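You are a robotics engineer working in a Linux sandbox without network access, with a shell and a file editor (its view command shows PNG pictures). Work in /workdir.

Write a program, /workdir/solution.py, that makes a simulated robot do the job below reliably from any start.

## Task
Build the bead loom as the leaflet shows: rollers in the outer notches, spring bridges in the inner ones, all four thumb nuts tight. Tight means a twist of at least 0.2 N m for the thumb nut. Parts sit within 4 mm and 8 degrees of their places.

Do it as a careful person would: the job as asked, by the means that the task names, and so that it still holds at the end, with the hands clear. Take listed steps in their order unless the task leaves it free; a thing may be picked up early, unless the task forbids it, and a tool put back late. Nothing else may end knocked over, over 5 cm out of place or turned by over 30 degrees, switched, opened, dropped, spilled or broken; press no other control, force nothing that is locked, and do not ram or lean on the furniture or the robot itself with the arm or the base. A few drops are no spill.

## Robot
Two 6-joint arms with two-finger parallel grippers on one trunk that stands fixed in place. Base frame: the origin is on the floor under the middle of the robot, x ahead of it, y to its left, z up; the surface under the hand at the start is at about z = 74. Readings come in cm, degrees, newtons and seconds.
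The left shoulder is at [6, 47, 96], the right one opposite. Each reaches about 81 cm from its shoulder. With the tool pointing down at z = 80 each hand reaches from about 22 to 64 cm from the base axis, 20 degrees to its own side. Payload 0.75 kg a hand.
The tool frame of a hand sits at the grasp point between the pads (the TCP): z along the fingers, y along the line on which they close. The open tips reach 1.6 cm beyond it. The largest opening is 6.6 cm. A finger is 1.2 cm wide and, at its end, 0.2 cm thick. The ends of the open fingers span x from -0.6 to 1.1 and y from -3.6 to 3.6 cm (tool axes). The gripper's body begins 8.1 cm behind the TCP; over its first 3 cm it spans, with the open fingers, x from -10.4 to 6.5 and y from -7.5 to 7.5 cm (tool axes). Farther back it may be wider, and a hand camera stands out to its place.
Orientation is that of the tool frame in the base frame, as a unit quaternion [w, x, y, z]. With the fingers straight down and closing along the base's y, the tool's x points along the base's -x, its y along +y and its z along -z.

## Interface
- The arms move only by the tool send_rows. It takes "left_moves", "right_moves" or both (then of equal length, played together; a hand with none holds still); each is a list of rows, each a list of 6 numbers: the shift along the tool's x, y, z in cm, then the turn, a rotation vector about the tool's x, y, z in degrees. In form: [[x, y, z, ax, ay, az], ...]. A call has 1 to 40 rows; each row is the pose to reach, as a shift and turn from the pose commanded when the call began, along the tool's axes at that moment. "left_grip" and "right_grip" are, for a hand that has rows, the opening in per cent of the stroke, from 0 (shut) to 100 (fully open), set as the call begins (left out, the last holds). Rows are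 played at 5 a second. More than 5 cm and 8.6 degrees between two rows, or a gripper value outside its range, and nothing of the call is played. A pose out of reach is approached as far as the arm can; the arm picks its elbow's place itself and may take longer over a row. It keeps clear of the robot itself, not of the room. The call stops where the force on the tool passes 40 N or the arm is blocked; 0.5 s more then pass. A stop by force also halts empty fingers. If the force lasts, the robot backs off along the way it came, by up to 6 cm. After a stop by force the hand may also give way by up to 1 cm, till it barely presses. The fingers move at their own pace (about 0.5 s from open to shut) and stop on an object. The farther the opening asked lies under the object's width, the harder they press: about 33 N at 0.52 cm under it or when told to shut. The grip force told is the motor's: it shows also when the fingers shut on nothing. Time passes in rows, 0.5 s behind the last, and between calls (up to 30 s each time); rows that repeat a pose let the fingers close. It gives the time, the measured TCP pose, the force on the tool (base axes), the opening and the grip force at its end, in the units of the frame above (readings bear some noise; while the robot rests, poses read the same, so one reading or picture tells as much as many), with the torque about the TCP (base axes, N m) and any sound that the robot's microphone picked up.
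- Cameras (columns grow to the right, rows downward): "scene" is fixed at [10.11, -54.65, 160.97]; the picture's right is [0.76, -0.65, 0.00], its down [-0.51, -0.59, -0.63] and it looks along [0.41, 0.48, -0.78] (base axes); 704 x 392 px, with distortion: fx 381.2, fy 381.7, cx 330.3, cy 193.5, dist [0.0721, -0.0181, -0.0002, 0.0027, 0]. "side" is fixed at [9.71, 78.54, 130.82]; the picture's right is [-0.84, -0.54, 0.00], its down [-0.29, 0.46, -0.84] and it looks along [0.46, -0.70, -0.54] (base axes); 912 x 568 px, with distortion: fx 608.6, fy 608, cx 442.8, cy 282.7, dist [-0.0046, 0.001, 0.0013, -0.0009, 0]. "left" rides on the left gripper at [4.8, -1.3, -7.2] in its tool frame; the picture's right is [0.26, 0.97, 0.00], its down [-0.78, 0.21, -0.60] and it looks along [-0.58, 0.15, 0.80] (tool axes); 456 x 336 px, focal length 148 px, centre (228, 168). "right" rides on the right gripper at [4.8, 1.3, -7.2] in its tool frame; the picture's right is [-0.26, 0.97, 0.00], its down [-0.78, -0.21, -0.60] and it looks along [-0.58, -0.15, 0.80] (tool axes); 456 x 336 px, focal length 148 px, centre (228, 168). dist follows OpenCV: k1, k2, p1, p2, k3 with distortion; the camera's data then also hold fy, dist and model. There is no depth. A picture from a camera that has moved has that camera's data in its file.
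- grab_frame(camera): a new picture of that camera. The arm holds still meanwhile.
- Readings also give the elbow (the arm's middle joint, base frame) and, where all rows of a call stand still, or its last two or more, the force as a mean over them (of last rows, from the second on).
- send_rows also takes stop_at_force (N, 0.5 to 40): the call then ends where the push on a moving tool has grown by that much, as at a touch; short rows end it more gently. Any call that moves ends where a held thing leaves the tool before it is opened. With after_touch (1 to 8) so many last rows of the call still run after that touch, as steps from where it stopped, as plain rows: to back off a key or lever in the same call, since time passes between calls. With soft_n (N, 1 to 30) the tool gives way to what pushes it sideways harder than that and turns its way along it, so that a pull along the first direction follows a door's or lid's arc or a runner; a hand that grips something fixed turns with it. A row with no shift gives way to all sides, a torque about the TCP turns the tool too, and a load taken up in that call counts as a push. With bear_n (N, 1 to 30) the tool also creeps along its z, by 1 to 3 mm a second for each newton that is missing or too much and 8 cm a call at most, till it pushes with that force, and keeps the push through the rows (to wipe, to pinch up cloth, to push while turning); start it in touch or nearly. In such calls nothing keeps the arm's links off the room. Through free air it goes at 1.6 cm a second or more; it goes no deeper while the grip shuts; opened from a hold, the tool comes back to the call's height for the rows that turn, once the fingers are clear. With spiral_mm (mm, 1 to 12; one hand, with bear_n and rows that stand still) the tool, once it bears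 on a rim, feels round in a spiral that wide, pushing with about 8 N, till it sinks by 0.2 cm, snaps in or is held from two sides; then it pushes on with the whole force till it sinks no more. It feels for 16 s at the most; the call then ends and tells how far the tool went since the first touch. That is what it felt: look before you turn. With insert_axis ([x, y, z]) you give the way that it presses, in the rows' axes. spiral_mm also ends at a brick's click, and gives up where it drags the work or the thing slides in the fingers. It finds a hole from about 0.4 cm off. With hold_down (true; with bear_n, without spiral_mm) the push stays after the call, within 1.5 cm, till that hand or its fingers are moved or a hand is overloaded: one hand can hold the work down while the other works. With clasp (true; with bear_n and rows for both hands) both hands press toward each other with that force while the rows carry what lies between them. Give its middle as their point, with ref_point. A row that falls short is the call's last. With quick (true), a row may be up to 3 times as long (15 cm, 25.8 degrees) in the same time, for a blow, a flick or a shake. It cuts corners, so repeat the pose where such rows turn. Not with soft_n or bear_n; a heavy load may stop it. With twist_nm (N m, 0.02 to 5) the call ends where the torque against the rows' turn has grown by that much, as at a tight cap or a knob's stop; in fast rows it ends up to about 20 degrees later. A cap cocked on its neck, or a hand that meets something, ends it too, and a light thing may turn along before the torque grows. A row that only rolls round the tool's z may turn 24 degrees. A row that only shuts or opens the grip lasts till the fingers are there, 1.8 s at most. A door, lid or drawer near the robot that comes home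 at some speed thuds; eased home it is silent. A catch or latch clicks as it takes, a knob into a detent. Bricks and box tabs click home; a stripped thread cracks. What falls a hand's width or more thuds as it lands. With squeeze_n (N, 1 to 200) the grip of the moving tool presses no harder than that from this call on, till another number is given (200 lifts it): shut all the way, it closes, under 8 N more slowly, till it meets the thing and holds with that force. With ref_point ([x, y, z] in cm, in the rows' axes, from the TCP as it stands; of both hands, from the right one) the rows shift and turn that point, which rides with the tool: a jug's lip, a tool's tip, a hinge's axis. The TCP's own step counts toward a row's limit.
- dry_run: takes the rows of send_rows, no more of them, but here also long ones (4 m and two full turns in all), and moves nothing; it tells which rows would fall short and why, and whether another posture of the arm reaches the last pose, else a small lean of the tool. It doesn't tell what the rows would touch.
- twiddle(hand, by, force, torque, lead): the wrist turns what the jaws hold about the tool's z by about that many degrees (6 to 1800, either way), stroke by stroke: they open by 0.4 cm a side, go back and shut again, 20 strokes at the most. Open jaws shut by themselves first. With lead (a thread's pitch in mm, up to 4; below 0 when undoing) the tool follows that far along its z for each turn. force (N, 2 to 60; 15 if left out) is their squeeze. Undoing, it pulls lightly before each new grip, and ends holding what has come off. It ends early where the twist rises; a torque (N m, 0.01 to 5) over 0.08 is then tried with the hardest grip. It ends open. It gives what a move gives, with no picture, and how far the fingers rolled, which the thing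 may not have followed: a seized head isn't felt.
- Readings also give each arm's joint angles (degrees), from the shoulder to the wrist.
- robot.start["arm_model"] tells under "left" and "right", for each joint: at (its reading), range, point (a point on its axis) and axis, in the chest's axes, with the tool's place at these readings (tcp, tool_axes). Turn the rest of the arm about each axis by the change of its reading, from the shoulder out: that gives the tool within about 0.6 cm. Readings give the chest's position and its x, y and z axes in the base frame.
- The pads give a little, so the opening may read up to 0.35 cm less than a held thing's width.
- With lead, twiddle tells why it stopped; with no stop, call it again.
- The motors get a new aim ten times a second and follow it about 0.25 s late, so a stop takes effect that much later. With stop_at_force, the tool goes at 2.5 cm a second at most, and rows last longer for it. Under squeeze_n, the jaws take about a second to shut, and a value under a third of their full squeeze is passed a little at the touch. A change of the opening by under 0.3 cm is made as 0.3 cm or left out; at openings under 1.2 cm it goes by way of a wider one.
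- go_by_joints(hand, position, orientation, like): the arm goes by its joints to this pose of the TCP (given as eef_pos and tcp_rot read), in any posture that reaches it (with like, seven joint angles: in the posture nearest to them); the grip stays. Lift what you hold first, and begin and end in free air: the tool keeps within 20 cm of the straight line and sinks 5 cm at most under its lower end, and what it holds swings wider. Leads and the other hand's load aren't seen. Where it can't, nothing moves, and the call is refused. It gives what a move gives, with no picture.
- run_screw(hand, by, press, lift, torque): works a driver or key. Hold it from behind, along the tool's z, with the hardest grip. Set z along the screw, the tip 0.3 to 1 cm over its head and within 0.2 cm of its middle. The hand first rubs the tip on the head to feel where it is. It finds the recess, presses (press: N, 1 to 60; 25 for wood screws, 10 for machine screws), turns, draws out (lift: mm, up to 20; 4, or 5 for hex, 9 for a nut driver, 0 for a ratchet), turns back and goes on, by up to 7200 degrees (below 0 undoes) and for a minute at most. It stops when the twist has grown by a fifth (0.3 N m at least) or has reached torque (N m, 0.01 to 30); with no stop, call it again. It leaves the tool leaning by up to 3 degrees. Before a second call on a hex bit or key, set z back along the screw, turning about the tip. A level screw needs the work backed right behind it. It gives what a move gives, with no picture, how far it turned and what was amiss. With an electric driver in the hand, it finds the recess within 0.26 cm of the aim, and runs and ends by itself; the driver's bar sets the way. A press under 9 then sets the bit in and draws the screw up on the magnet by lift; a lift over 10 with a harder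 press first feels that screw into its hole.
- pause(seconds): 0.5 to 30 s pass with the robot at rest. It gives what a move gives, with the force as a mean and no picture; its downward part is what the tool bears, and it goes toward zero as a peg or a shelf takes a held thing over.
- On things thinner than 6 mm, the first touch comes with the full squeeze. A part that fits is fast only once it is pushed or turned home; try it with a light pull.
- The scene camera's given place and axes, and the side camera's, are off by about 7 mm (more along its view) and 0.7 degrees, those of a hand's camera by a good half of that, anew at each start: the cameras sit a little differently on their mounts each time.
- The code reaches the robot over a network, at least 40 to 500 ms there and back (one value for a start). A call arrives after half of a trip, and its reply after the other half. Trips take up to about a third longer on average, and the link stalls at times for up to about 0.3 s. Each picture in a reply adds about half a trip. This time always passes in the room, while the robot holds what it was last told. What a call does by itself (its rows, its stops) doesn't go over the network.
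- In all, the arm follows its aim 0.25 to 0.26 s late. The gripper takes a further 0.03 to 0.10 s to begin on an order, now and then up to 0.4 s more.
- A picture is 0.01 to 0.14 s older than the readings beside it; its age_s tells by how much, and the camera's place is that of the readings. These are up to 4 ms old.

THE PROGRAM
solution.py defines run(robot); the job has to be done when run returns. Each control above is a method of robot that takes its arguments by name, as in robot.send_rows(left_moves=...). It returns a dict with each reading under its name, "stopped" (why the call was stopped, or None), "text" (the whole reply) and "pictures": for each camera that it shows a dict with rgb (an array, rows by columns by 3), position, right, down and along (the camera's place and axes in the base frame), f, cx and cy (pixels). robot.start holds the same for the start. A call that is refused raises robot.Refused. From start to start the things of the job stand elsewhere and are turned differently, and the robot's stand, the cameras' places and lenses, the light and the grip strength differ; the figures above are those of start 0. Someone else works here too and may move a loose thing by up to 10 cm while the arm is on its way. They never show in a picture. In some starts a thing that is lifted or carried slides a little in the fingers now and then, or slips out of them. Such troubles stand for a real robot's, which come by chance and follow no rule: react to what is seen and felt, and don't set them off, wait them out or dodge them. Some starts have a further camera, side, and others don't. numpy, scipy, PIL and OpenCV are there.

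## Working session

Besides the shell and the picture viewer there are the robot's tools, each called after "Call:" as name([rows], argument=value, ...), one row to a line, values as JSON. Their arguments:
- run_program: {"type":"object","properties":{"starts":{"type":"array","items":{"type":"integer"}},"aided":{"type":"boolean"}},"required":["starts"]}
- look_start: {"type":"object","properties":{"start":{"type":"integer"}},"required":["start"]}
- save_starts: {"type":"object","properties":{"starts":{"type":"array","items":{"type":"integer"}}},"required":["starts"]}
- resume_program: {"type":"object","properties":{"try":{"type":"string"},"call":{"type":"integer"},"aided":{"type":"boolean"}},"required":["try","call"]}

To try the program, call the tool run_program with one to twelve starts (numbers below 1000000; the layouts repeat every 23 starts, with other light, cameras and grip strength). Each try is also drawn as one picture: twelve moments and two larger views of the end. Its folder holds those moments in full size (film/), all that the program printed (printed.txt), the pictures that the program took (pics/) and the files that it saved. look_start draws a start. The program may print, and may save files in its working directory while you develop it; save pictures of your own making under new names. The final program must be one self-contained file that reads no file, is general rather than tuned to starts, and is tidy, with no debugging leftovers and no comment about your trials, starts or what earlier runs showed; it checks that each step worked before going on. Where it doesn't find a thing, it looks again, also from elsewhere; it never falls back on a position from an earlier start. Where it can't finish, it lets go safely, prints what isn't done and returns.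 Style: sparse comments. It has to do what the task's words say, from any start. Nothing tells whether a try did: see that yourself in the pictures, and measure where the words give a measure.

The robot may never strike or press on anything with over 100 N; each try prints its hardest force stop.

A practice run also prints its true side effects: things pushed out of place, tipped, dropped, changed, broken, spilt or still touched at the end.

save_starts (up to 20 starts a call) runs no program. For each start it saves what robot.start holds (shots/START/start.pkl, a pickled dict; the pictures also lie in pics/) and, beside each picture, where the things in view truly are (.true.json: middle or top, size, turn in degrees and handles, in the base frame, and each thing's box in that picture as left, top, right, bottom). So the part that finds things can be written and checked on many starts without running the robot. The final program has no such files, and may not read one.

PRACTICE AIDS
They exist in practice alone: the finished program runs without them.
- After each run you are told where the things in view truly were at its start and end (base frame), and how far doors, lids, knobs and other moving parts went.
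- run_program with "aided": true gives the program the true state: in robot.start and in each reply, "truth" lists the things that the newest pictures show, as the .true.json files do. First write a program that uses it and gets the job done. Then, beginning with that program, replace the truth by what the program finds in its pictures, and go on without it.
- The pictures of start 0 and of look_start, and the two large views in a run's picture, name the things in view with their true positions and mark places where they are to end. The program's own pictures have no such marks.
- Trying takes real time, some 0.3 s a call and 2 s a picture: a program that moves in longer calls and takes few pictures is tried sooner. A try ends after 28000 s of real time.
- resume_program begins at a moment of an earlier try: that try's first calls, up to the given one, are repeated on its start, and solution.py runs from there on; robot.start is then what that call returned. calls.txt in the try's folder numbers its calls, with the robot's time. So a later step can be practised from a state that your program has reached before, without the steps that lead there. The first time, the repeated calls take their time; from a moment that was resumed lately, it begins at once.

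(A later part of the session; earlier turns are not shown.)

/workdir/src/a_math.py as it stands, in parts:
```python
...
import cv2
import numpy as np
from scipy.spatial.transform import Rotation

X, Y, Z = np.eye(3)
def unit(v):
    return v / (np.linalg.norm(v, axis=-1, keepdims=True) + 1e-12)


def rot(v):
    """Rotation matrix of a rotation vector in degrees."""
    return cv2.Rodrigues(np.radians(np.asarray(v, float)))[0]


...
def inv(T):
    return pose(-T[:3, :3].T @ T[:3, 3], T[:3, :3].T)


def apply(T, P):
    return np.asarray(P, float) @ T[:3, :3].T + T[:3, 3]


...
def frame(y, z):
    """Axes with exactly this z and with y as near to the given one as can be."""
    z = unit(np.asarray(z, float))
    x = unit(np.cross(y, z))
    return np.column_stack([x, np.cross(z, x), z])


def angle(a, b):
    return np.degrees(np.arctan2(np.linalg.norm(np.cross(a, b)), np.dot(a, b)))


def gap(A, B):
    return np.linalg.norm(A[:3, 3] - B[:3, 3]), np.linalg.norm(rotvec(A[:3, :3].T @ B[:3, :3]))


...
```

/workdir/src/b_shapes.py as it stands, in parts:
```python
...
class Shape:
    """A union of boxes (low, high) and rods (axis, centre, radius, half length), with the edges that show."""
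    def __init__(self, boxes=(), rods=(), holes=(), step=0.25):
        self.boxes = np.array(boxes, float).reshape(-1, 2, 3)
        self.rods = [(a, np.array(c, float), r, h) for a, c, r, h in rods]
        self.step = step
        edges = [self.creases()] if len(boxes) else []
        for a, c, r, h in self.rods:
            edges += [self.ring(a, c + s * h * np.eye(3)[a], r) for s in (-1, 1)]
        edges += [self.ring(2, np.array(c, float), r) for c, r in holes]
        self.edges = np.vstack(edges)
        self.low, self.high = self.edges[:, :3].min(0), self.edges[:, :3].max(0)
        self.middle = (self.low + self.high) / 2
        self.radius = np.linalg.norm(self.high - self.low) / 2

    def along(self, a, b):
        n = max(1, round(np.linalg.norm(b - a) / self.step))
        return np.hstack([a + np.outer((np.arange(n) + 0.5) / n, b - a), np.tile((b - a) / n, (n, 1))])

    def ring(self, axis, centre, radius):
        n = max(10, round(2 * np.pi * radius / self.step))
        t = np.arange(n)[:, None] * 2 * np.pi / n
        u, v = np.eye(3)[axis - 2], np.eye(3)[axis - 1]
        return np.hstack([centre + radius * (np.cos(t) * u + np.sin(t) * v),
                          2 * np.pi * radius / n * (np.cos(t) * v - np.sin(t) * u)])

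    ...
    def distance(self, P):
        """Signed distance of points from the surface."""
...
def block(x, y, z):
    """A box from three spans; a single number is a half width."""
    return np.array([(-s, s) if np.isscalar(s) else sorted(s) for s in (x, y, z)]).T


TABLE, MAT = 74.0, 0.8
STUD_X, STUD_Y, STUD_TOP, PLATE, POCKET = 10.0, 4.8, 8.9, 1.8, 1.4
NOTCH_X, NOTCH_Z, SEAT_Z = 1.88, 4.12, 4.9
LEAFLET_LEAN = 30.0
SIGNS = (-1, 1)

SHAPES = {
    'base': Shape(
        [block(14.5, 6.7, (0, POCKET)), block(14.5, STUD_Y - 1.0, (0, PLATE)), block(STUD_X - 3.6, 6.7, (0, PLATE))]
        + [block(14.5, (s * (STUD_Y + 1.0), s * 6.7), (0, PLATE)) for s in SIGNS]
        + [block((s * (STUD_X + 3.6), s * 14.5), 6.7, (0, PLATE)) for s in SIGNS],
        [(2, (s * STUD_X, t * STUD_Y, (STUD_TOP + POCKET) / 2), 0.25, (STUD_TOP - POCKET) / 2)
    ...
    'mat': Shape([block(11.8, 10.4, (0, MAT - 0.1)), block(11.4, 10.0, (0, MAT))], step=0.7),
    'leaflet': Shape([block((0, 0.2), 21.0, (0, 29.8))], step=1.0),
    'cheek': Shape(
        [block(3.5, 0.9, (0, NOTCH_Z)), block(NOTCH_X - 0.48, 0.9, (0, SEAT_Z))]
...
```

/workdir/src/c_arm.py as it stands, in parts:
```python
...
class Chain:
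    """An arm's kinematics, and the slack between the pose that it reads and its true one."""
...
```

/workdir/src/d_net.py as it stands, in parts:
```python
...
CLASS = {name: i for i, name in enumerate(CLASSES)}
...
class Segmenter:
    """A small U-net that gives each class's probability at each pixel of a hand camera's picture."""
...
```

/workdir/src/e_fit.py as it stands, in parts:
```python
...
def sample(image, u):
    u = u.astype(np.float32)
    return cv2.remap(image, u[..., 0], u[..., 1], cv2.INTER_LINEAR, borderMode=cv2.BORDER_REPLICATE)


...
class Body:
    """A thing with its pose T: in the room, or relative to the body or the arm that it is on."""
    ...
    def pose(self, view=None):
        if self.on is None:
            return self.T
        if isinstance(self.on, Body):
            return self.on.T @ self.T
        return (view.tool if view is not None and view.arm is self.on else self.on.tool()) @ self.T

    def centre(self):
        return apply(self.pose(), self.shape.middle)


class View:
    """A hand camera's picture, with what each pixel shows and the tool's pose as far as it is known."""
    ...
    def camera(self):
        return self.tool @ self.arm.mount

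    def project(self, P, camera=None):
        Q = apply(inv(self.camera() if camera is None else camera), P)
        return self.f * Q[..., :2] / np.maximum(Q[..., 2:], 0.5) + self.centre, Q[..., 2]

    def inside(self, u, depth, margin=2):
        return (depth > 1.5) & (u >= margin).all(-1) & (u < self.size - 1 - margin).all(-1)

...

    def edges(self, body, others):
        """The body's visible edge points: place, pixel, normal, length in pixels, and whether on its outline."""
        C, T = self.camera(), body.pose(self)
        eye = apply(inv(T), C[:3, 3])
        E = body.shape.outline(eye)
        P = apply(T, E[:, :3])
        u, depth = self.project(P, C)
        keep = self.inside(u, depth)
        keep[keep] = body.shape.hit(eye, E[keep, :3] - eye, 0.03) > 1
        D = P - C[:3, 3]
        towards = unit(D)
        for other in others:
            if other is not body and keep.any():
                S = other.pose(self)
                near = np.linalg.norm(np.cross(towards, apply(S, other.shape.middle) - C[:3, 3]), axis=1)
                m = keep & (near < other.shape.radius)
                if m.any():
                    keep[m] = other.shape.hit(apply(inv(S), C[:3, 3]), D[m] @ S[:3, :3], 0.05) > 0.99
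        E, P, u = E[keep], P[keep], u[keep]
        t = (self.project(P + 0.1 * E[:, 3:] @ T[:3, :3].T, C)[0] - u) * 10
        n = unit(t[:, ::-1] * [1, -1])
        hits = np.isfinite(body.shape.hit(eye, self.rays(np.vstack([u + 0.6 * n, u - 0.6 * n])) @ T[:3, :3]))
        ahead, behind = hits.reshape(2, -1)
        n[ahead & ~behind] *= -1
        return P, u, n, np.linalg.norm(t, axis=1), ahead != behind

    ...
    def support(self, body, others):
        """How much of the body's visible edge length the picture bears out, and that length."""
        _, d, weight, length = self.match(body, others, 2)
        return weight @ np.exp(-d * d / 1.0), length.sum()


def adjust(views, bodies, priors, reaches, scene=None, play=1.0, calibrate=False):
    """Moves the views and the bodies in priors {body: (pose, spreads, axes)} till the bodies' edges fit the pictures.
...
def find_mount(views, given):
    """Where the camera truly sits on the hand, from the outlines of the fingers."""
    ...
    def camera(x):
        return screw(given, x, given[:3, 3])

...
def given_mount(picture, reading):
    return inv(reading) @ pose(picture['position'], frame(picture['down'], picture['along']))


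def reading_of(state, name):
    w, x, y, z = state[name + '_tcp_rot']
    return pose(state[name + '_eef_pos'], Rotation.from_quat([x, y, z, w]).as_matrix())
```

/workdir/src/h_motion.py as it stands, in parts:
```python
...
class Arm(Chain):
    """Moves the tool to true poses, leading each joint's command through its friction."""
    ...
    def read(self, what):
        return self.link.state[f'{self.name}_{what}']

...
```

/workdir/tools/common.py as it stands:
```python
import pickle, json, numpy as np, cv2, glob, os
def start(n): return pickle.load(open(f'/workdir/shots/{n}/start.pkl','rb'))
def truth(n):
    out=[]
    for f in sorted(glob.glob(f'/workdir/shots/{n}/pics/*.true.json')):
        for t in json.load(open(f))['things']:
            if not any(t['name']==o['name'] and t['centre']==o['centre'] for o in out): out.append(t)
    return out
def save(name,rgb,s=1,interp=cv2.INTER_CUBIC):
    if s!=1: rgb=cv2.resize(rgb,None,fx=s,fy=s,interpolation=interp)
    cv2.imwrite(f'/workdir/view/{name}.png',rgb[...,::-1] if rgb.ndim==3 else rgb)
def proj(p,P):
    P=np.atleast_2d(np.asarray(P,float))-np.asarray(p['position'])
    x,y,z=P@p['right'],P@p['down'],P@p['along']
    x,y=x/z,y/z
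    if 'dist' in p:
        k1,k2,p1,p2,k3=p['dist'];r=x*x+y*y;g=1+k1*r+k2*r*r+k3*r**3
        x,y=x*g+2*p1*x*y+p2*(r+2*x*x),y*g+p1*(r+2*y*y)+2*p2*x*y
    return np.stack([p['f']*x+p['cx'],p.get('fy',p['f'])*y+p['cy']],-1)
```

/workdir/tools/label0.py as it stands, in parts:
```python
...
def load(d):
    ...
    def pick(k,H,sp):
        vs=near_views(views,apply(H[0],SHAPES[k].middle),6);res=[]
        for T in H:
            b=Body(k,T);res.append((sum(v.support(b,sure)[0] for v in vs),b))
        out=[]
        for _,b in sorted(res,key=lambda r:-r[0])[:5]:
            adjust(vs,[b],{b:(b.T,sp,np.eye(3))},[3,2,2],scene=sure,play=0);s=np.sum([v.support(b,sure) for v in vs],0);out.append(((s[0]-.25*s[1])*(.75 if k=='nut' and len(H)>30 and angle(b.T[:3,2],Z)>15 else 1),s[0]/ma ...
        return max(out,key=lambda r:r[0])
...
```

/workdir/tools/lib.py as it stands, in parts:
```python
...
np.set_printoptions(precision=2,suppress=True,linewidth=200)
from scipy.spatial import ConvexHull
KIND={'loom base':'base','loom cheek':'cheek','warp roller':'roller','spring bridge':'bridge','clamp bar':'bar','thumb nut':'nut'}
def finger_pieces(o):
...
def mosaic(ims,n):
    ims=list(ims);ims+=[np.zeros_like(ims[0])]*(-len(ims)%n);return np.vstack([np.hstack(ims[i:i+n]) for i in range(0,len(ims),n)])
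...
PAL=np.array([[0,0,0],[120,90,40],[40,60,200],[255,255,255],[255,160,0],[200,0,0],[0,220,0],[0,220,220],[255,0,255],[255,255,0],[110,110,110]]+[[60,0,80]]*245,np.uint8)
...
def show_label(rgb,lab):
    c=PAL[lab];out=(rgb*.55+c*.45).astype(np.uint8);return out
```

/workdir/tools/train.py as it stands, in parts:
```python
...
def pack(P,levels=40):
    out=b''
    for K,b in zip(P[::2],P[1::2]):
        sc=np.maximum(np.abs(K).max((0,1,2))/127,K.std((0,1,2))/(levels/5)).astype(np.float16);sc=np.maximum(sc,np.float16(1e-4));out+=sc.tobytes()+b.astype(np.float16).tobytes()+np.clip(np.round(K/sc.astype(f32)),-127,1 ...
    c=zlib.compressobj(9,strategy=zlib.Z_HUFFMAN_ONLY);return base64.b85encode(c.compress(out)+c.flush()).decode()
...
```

```bash
cd /workdir
sleep 420; tail -4 /tmp/train1.txt; cd tools; cat > shownet.py <<'EOF'
from train import *
S=Segmenter(pack(pickle.load(open(sys.argv[1],'rb'))));d=np.load(sys.argv[2]);R=d['rgb'];rng=np.random.default_rng(int(sys.argv[3]))
save('lab',mosaic([show_label(R[i],S(R[i]).argmax(0))[:260] for i in rng.choice(len(R),12,replace=False)],4))
EOF
python3 shownet.py ../nets/n1.pkl ../data/006_start20.npz 0
```

```text
13000 1281s loss 0.461 [0.76 0.96 0.93 0.89 0.92 0.78 0.65 0.66 0.72 0.86 0.91]
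14000 1377s loss 0.441 [0.77 0.96 0.94 0.87 0.92 0.87 0.59 0.74 0.74 0.83 0.9 ]
15000 1471s loss 0.424 [0.73 0.95 0.95 0.85 0.86 0.85 0.64 0.77 0.67 0.86 0.92]
16000 1571s loss 0.406 [0.84 0.96 0.94 0.88 0.93 0.85 0.67 0.74 0.77 0.87 0.94]
```

View /workdir/view/lab.png

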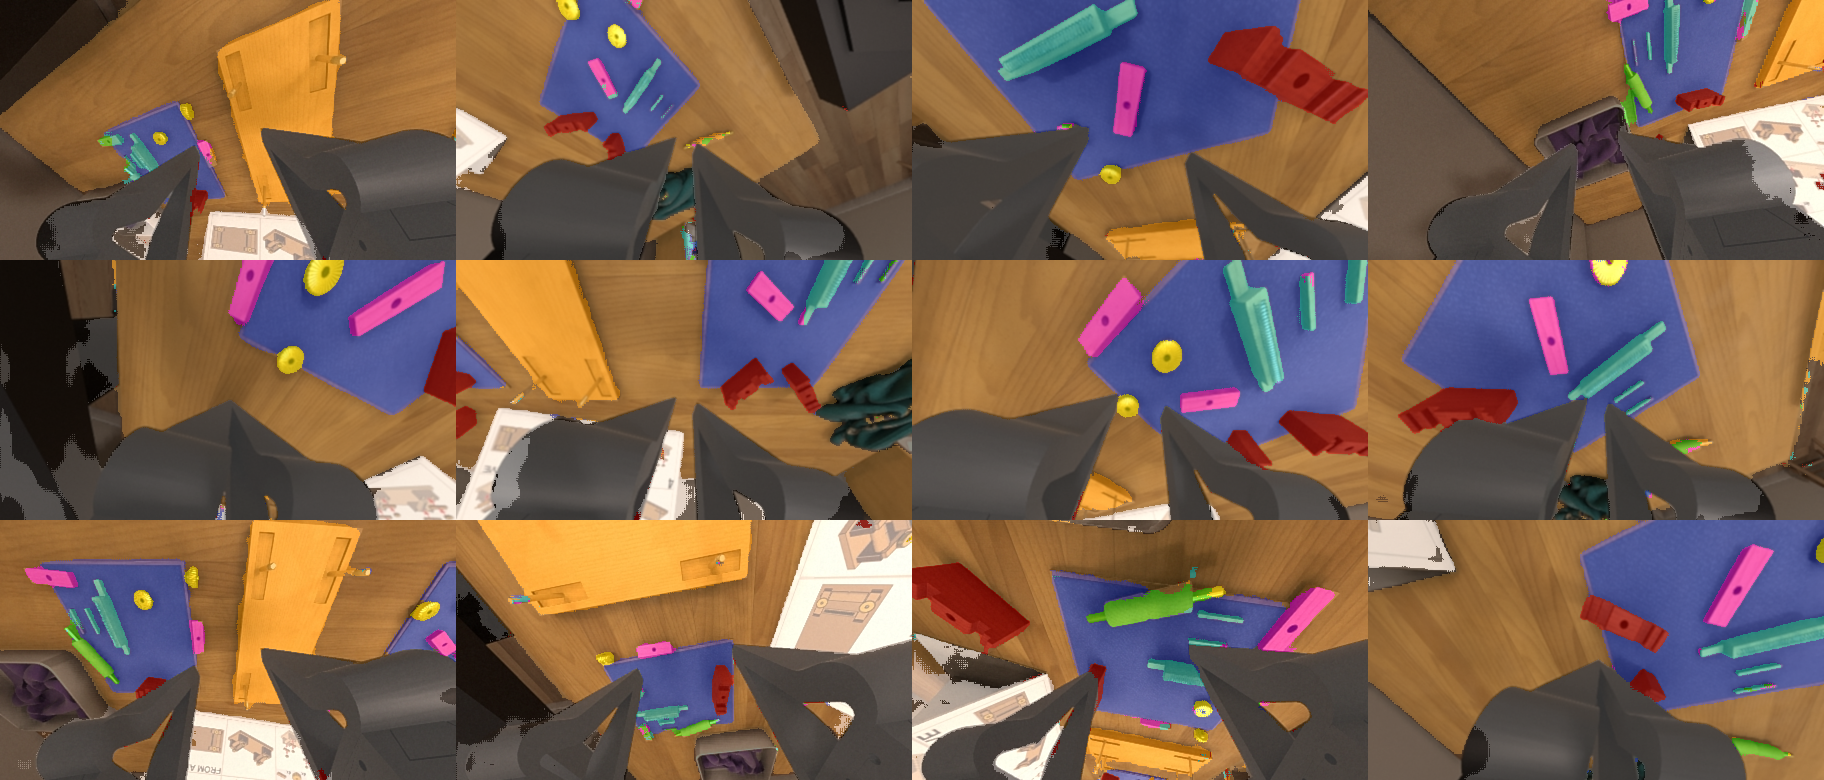

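```bash
cd /workdir && python3 - <<'EOF'
s=open('src/a_math.py').read()
s=s.replace("import numpy as np\n","import numpy as np\nfrom scipy import ndimage\n")
s+='''

def grid(*spans):
    return np.stack(np.meshgrid(*spans, indexing='ij'), -1)
'''
open('src/a_math.py','w').write(s)
s=open('src/b_shapes.py').read()
s=s.replace("""        self.radius = np.linalg.norm(self.high - self.low) / 2
""","""        self.radius = np.linalg.norm(self.high - self.low) / 2
        self.pieces = [grid(*box.T).reshape(-1, 3) for box in self.boxes]
        self.pieces += [np.vstack([self.ring(a, c + s * h * np.eye(3)[a], r)[:, :3] for s in (-1, 1)])
                        for a, c, r, h in self.rods]
        self.corners = np.vstack(self.pieces)
        P = np.random.default_rng(0).uniform(self.low, self.high, (600, 3))
        self.filling = P[self.distance(P) < 0][:120]
""")
s=s.replace("    'leaflet': Shape([block((0, 0.2), 21.0, (0, 29.8))], step=1.0),\n","").replace("LEAFLET_LEAN = 30.0\n","")
open('src/b_shapes.py','w').write(s)
s=open('tools/lib.py').read()
s=s.replace("from scipy.spatial import ConvexHull","from scipy.spatial import ConvexHull\nSHAPES['leaflet']=Shape([block((0, 0.2), 21.0, (0, 29.8))], step=1.0)")
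open('tools/lib.py','w').write(s)
s=open('src/e_fit.py').read()
s=s.replace("""    def edges(self, body, others):""","""    def mask(self, body):
        out, T, C = np.zeros(self.size[::-1], np.uint8), body.pose(self), self.camera()
        for piece in body.shape.pieces:
            u, depth = self.project(apply(T, piece), C)
            if depth.min() > 1:
                cv2.fillConvexPoly(out, cv2.convexHull(np.round(u * 16).astype(np.int32)), 1, shift=4)
        return out

    def votes(self, kind, explained=()):
        \"\"\"Per pixel, how much speaks for a part of this kind and how much against; what may hide it is neither.\"\"\"
        own = self.prob[CLASS[kind]]
        for body in explained:
            own = own * (1 - cv2.dilate(self.mask(body), np.ones((5, 5))))
        return own, self.prob[CLASS['table']:CLASS['base'] + 1].sum(0) + 0.5 * self.prob[CLASS['other']]

    def edges(self, body, others):""")
open('src/e_fit.py','w').write(s)
EOF
cat > src/f_scene.py <<'EOF'


# ---------------------------------------------------------------- what stands on the table

COUNTS = {'cheek': 4, 'roller': 2, 'bridge': 2, 'bar': 4, 'nut': 4}
# the ways that a part can rest, as turns from its upright pose
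UPRIGHT, ON_SIDE, ON_END, UPSIDE_DOWN = np.eye(3), rot(X * 90), rot(Y * 90), rot(X * 180)
RESTS = {'cheek': [UPRIGHT, ON_SIDE, ON_END, UPSIDE_DOWN], 'roller': [UPRIGHT], 'bridge': [UPRIGHT, ON_SIDE],
         'bar': [UPRIGHT, ON_SIDE], 'nut': [UPRIGHT, ON_END, UPSIDE_DOWN]}
CELL = 0.5
AREA = np.arange(14, 92, CELL), np.arange(-76, 76, CELL)


def pooled(views, fields, P):
    """Mean over the views of each one's (for, against) at the points P, with the near views counting most."""
    total, flat = 0, P.reshape(len(P), -1, 3)
    for v, field in zip(views, fields):
        u, depth = v.project(flat)
        weight = v.inside(u, depth) * (15 / np.maximum(np.linalg.norm(flat - v.camera()[:3, 3], axis=-1), 15)) ** 2
        total = total + weight * np.array([sample(f, u) for f in field])
    return (total[0] / (total.sum(0) + 0.02)).reshape(P.shape[:-1]), total.sum(0).reshape(P.shape[:-1])


def nearest_views(views, point, count):
    """The views that show this point best."""
    def worth(v):
        u, depth = v.project(point + grid(*[[-1.5, 1.5]] * 3).reshape(1, -1, 3))
        return (v.inside(u, depth) * sample(v.clear, u)).mean() / np.linalg.norm(point - v.camera()[:3, 3])
    worths = np.array([worth(v) for v in views])
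    return [views[i] for i in np.argsort(-worths)[:count] if worths[i] > 0.3 * worths.max()]


class Scene:
    """The base, the mats, the parts, and a map of everything else."""

    def __init__(self, views):
        self.views, self.parts = list(views), []
        self.base, = self.find_plates('base', 1, PLATE)
        self.mats = self.find_plates('mat', 2, MAT)
        self.calibrate([24, 20, 16, 12, 9, 7, 5, 4, 3])
        self.find_parts(self.views)
        self.calibrate([3, 2, 2])
        self.map_clutter()

    def bodies(self):
        return [self.base] + self.mats + self.parts

    def loose(self):
        return [b for b in self.parts if b.on is None]

    def find_plates(self, kind, count, height):
        G = grid(*AREA, [TABLE + height])[:, :, 0]
        share, _ = pooled(self.views, [(v.prob[CLASS[kind]], v.prob[CLASS['table']]) for v in self.views], G)
        gain, found = (share - 0.4).astype(np.float32), []
        window = grid(*[np.arange(-17, 17.1, CELL)] * 2, [0.5]).reshape(-1, 3)
        yaws = np.arange(-90, 90, 5)
        stamps = [(SHAPES[kind].distance(window @ rot(Z * yaw)) < 0).reshape(69, 69).astype(np.float32) for yaw in yaws]
        for _ in range(count):
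            scores = np.array([cv2.filter2D(gain, -1, stamp) for stamp in stamps])
            k, i, j = np.unravel_index(scores.argmax(), scores.shape)
            found.append(Body(kind, pose([*G[i, j, :2], TABLE], rot(Z * yaws[k]))))
            gain[np.linalg.norm(G - G[i, j], axis=-1) < 18] = -1
        return found

    def floor(self, P):
        """Height of the table, mat or base under these points."""
        z = np.full(len(P), TABLE)
        for body, top in [(m, MAT) for m in self.mats] + [(self.base, PLATE)]:
            z[(np.abs(apply(inv(body.T), P)[:, :2]) < body.shape.high[:2]).all(1)] = TABLE + top
        return z

    def resting(self, kind, R, point):
        """The pose in which a part with these axes lies over this point."""
        shape = SHAPES[kind]
        P = (shape.edges[::3, :3] - shape.middle) @ R.T + [*point[:2], 0]
        return pose([*point[:2], (self.floor(P) - P[:, 2]).max()] - R @ shape.middle, R)

    def prior(self, body, across=1.0, turn=15.0):
        """What is known of a thing's pose without a picture: it lies level, unless it leans on an edge."""
        if body.kind not in COUNTS:
            level = pose([*body.T[:2, 3], TABLE], frame(body.T[:3, 1], Z))
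            return level, [across, across, 0.02, 0.05, 0.05, turn], np.eye(3)
        R = body.T[:3, :3]
        up = R[2] * [0, 1, 1] if body.kind == 'roller' else max(np.r_[np.eye(3), -np.eye(3)], key=R[2].dot)
        if body.kind == 'nut' and not up[2]:
            up = R[2] * [1, 1, 0]
        lean = np.cross(R @ unit(up), Z)
        level = self.resting(body.kind, rot(unit(lean) * angle(R @ up, Z)) @ R, body.centre())
        rim = apply(level, (body.shape.corners - body.shape.middle) * 1.25 + body.shape.middle)
        if np.ptp(self.floor(rim)) > 0:
            return body.T, [across, across, 0.3, 10, 10, turn], np.eye(3)
        return level, [across, across, 0.08, 2, 2, turn], np.eye(3)

    def calibrate(self, reaches):
        bodies = [self.base] + self.mats + self.loose()
        for reach in reaches:
            priors = {b: self.prior(b, 3.0) for b in bodies}
            adjust(self.views, bodies, priors, [reach], play=max(1.0, reach / 6), calibrate=True)

    def judge(self, body, views, votes):
        """The area (cm2) by which the views bear a part out, that as a share of its own, and its edges' share."""
        gain = area = weights = 0
        for v, (pro, contra) in zip(views, votes):
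            m = v.mask(body) > 0
            depth = max(v.project(apply(body.pose(v), body.shape.middle))[1], 4)
            weight = np.linalg.norm(body.centre() - v.camera()[:3, 3]) ** -2
            gain += (pro[m].sum() - contra[m].sum()) * (depth / v.f) ** 2 * weight
            area += (pro[m].sum() + contra[m].sum()) * (depth / v.f) ** 2 * weight
            weights += weight
        found, length = np.sum([v.support(body, self.bodies()) for v in views], 0)
        return gain / weights, gain / (area + 0.1 * weights), found / (length + 1)

    def locate(self, kind, point, views):
        """The pose in which a part near this point fits the views best, with its judgement."""
        shape, step = SHAPES[kind], 0.3
        views = nearest_views(views, point, 5)
        votes = [v.votes(kind, self.parts) for v in views]
        if not views:
            return None, (0, 0, 0)
        slide = int((0.5 * shape.radius + 0.6) / step)
        span = np.arange(-slide - shape.radius // step - 2, slide + shape.radius // step + 3) * step
        G = grid(point[0] + span, point[1] + span, TABLE + np.arange(0, 10, step))
        share, seen = pooled(views, votes, G)
        gain = (share - 0.5) * np.minimum(seen * 20, 1)
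        slides = grid(*[np.arange(-slide, slide + 1)] * 2, [0]).reshape(-1, 3)
        tries = []
        for rest in RESTS[kind] + [rot(X * 35)] * (kind == 'nut'):
            turns = []
            for yaw in range(0, 360, 15) if kind != 'nut' else range(0, 360 if abs(rest[2, 2]) < 0.9 else 1, 30):
                R = rot(Z * yaw) @ rest
                cells = np.round((apply(self.resting(kind, R, point), shape.filling) - G[0, 0, 0]) / step).astype(int)
                scores = gain[tuple((cells + slides[:, None]).T)].mean(0)
                turns.append((scores.max(), self.resting(kind, R, point + step * slides[scores.argmax()])))
            turns.sort(key=lambda t: -t[0])
            other = [t for t in turns if 70 < gap(t[1], turns[0][1])[1] and t[0] > turns[0][0] - 0.1]
            tries += turns[:1] + other[:1] * (rest is not UPRIGHT)
        results = []
        for score, T in tries:
            if score > max(t[0] for t in tries) - 0.3:
                body = Body(kind, T)
                for reach in (7, 5, 3, 2):
                    adjust(views, [body], {body: self.prior(body)}, [reach], self.bodies(), play=0)
                results.append((body, self.judge(body, views, votes)))
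        most = max(r[1][0] for r in results)
        return max(results, key=lambda r: r[1][0] / max(most, 0.1) + 0.5 * r[1][1] + r[1][2]
                   + 0.1 * (r[0].T[2, 2] > 0.6))

    def find_parts(self, views):
        """Adds the missing parts that these views show."""
        for kind, count in COUNTS.items():
            G = grid(*AREA, [TABLE + MAT / 2 + SHAPES[kind].middle[2] + (kind == 'roller')])[:, :, 0]
            untried, failures = np.ones(G.shape[:2]), 0
            while sum(b.kind == kind for b in self.parts) < count and failures < 3:
                share, _ = pooled(views, [v.votes(kind, self.parts) for v in views], G)
                share = ndimage.gaussian_filter(share, 1.0 if kind == 'nut' else 1.8) * untried
                peak = G[np.unravel_index(share.argmax(), share.shape)]
                if share.max() < 0.15:
                    break
                body, (_, fill, edges) = self.locate(kind, peak, views)
                untried[np.linalg.norm(G - peak, axis=-1) < 1.5] = 0
                if fill > 0.35 and edges > 0.25:
                    self.parts.append(body)
                else:
                    failures += 1

    def map_clutter(self):
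        """Distances from whatever else stands on the table, by carving away all that the views see through."""
        G = grid(AREA[0][::2], AREA[1][::2], TABLE + np.arange(0.5, 32))
        fields = []
        for v in self.views:
            solid = v.prob[CLASS['other']] + v.prob[CLASS['leaflet']]
            fields.append((solid * v.clear, (1 - solid) * v.clear))
        share, seen = pooled(self.views, fields, G)
        bare = (share[:, :, 0] < 0.5) & (seen[:, :, 0] > 0.02)
        middle = np.abs(G[0, :, 0, 1] - self.base.T[1, 3]) < 35
        self.front = G[np.argmax(bare[:, middle].mean(1) > 0.7), 0, 0, 0]
        solid = np.cumprod(share * (seen + 0.02) >= 0.8 * seen, axis=2) > 0
        solid[G[:, 0, 0, 0] < self.front + 4] = False
        solid = ndimage.binary_opening(solid, np.ones((2, 2, 1)))
        self.field = ndimage.distance_transform_edt(~solid) - ndimage.distance_transform_edt(solid) + solid - 0.5
        self.corner = G[0, 0, 0]

    def clutter(self, P):
        return ndimage.map_coordinates(self.field, (P - self.corner).T, order=1, mode='nearest')
EOF
cat > tools/t_scene.py <<'EOF'
from lib import *
NET=Segmenter(open(os.environ.get('NET','/workdir/nets/n1.pkl.txt')).read())
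def views_of(log,pick):
    arms={};views=[]
    for h in('left','right'):
        es=[e for e in log if e['cam']==h and pick(e,h)];a=arms[h]=Chain(es[0]['state'],h);vs=[View(e['pic'],a,reading_of(e['state'],h),e['state'][h+'_opening'],NET(e['pic']['rgb'])) for e in es]
        a.mount=find_mount(sorted([v for v in vs if v.opening>1],key=lambda v:-v.opening),given_mount(es[0]['pic'],vs[0].reading));views+=vs
    return arms,views
def axis_err(k,A,B):
    i=0 if k=='roller' else 2;t=angle(A[:3,i],B[:3,i]);t=min(t,180-t) if k in('roller','bar') else t;y=angle(A[:3,0],B[:3,0])
    return t,(0 if k=='nut' else min(y,180-y))
def topview(sc,views,s=.2):
    G=grid(np.arange(90,14,-s),np.arange(76,-76,-s),[74.5])[:,:,0];im=np.stack([pooled(views,[(v.rgb[...,c]/255*v.clear,(1-v.rgb[...,c]/255)*v.clear) for v in views],G)[0] for c in range(3)],-1)*255
    im=np.ascontiguousarray(im.astype(np.uint8))
    for z,col in((74.5,(255,0,0)),(79,(255,0,255)),(86,(0,0,255))):
        m=(sc.clutter((G*[1,1,0]+[0,0,z]).reshape(-1,3)).reshape(G.shape[:2])<0).astype(np.uint8);im[(m-cv2.erode(m,np.ones((3,3))))>0]=col
    for b in sc.bodies():
        P=apply(b.pose(),b.shape.edges[:,:3]);i=np.clip(((90-P[:,0])/s).astype(int),0,len(im)-1);j=np.clip(((76-P[:,1])/s).astype(int),0,im.shape[1]-1);im[i,j]=PAL[CLASS[b.kind]]
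    im[int((90-sc.front)/s)]=(0,255,0);return im
def job(d):
    log=pickle.load(open(d+'/log.pkl','rb'));f=pickle.load(open(d+'/fit.pkl','rb'));t=time.time()
    arms,views=views_of(log,lambda e,h:e['state'][h+'_eef_pos'][2]>86.3);sc=Scene(views);tr=[Body(k,T) for k,T in f['bodies']]
    me=max(gap(arms[h].mount,f['mounts'][h])[0] for h in arms);A=np.array([b.centre() for b in sc.bodies()]);out=[];used=set()
    pairs=[(b,min([o for o in sc.bodies() if o.kind==b.kind] or [sc.base],key=lambda o:np.linalg.norm(o.centre()-b.centre()))) for b in tr if b.kind!='leaflet']
    good=[(a,b) for a,b in pairs if np.linalg.norm(a.centre()-b.centre())<2];P,Q=[np.array([p[i].centre()[:2]@[1,1j] for p in good]) for i in(0,1)];r=np.vdot(Q-Q.mean(),P-P.mean());r/=abs(r);E=[]
    for a,b in pairs:
        e=abs((b.centre()[:2]@[1,1j]-Q.mean())*r+P.mean()-a.centre()[:2]@[1,1j]);ez=b.centre()[2]-a.centre()[2];tl,y=axis_err(a.kind,a.T,b.T);E.append([e,abs(ez)])
        if e>.35 or abs(ez)>.25 or tl>8 or y>5: out.append('%s%s e%.1f z%.1f t%.0f(%.0f) y%.0f'%(a.kind,a.centre()[:2].round(),e,ez,tl,angle(a.T[:3,2],Z),y))
    print(d[-8:],len(views),'%.0fs n%d mount %.2f med'%(time.time()-t,len(sc.parts),me),np.median(E,0),'front',sc.front,(sc.mats[0].T[0,3]-23.8).round(1),'|',' | '.join(out),flush=True)
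    return topview(sc,views)
if __name__=='__main__':
    from multiprocessing import Pool
    cv2.setNumThreads(1)
    with Pool(2) as P: R=P.map(job,sys.argv[1:],1)
    save('m',mosaic(R[:6],2))
EOF
tail -2 /tmp/train1.txt; ls nets
```

```text
16000 1571s loss 0.406 [0.84 0.96 0.94 0.88 0.93 0.85 0.67 0.74 0.77 0.87 0.94]
17000 1662s loss 0.389 [0.62 0.96 0.95 0.87 0.92 0.85 0.68 0.76 0.74 0.86 0.88]
n1.pkl
```

```bash
cd /workdir/tools; while [ ! -f ../nets/n1.pkl.txt ]; do sleep 5; done; tail -2 /tmp/train1.txt
```

```text
21000 2033s loss 0.323 [0.85 0.97 0.95 0.9  0.94 0.89 0.69 0.78 0.76 0.88 0.94]
22000 2125s loss 0.315 [0.85 0.97 0.95 0.9  0.94 0.89 0.72 0.78 0.77 0.88 0.94]
```

```bash
cd /workdir/tools; python3 t_scene.py ../runs/006_start{20,0,7,8,3,22}
```

```text
6_start0 31 15s n16 mount 0.02 med [0.11 0.03] front 30.0 29.3 | bridge[ 48. -26.] e0.4 z-0.0 t1(0) y1
_start20 34 16s n16 mount 0.03 med [0.12 0.04] front 21.0 19.4 | mat[ 43. -26.] e0.4 z-0.0 t0(0) y1 | mat[44. 33.] e0.4 z0.0 t0(0) y1 | bar[31. 26.] e0.2 z0.0 t11(27) y3 | nut[ 36. -22.] e0.2 z0.1 t93(93) y0
6_start7 32 15s n16 mount 0.02 med [0.15 0.02] front 30.0 29.3 | mat[ 54. -41.] e0.4 z-0.0 t0(0) y0 | mat[54. 18.] e0.4 z-0.0 t0(0) y1 | nut[ 46. -35.] e0.3 z-0.0 t87(88) y0
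6_start8 37 16s n16 mount 0.02 med [0.04 0.03] front 31.0 25.3 | 
6_start3 33 16s n16 mount 0.03 med [0.17 0.02] front 20.0 20.4 | roller[ 32. -46.] e1.3 z-0.7 t1(0) y1 | cheek[ 69. -43.] e0.5 z0.0 t1(0) y1 | bar[ 48. -42.] e9.1 z0.0 t1(0) y1 | mat[ 43. -36.] e0.4 z-0.0 t0(0) y0 | bridge[31. 27.] e0.2 z0.0 t12(88) y18
_start22 31 15s n16 mount 0.04 med [0.11 0.02] front 25.0 24.7 | mat[ 49. -41.] e0.5 z-0.0 t0(0) y0 | mat[49. 18.] e0.4 z-0.0 t0(0) y0
```

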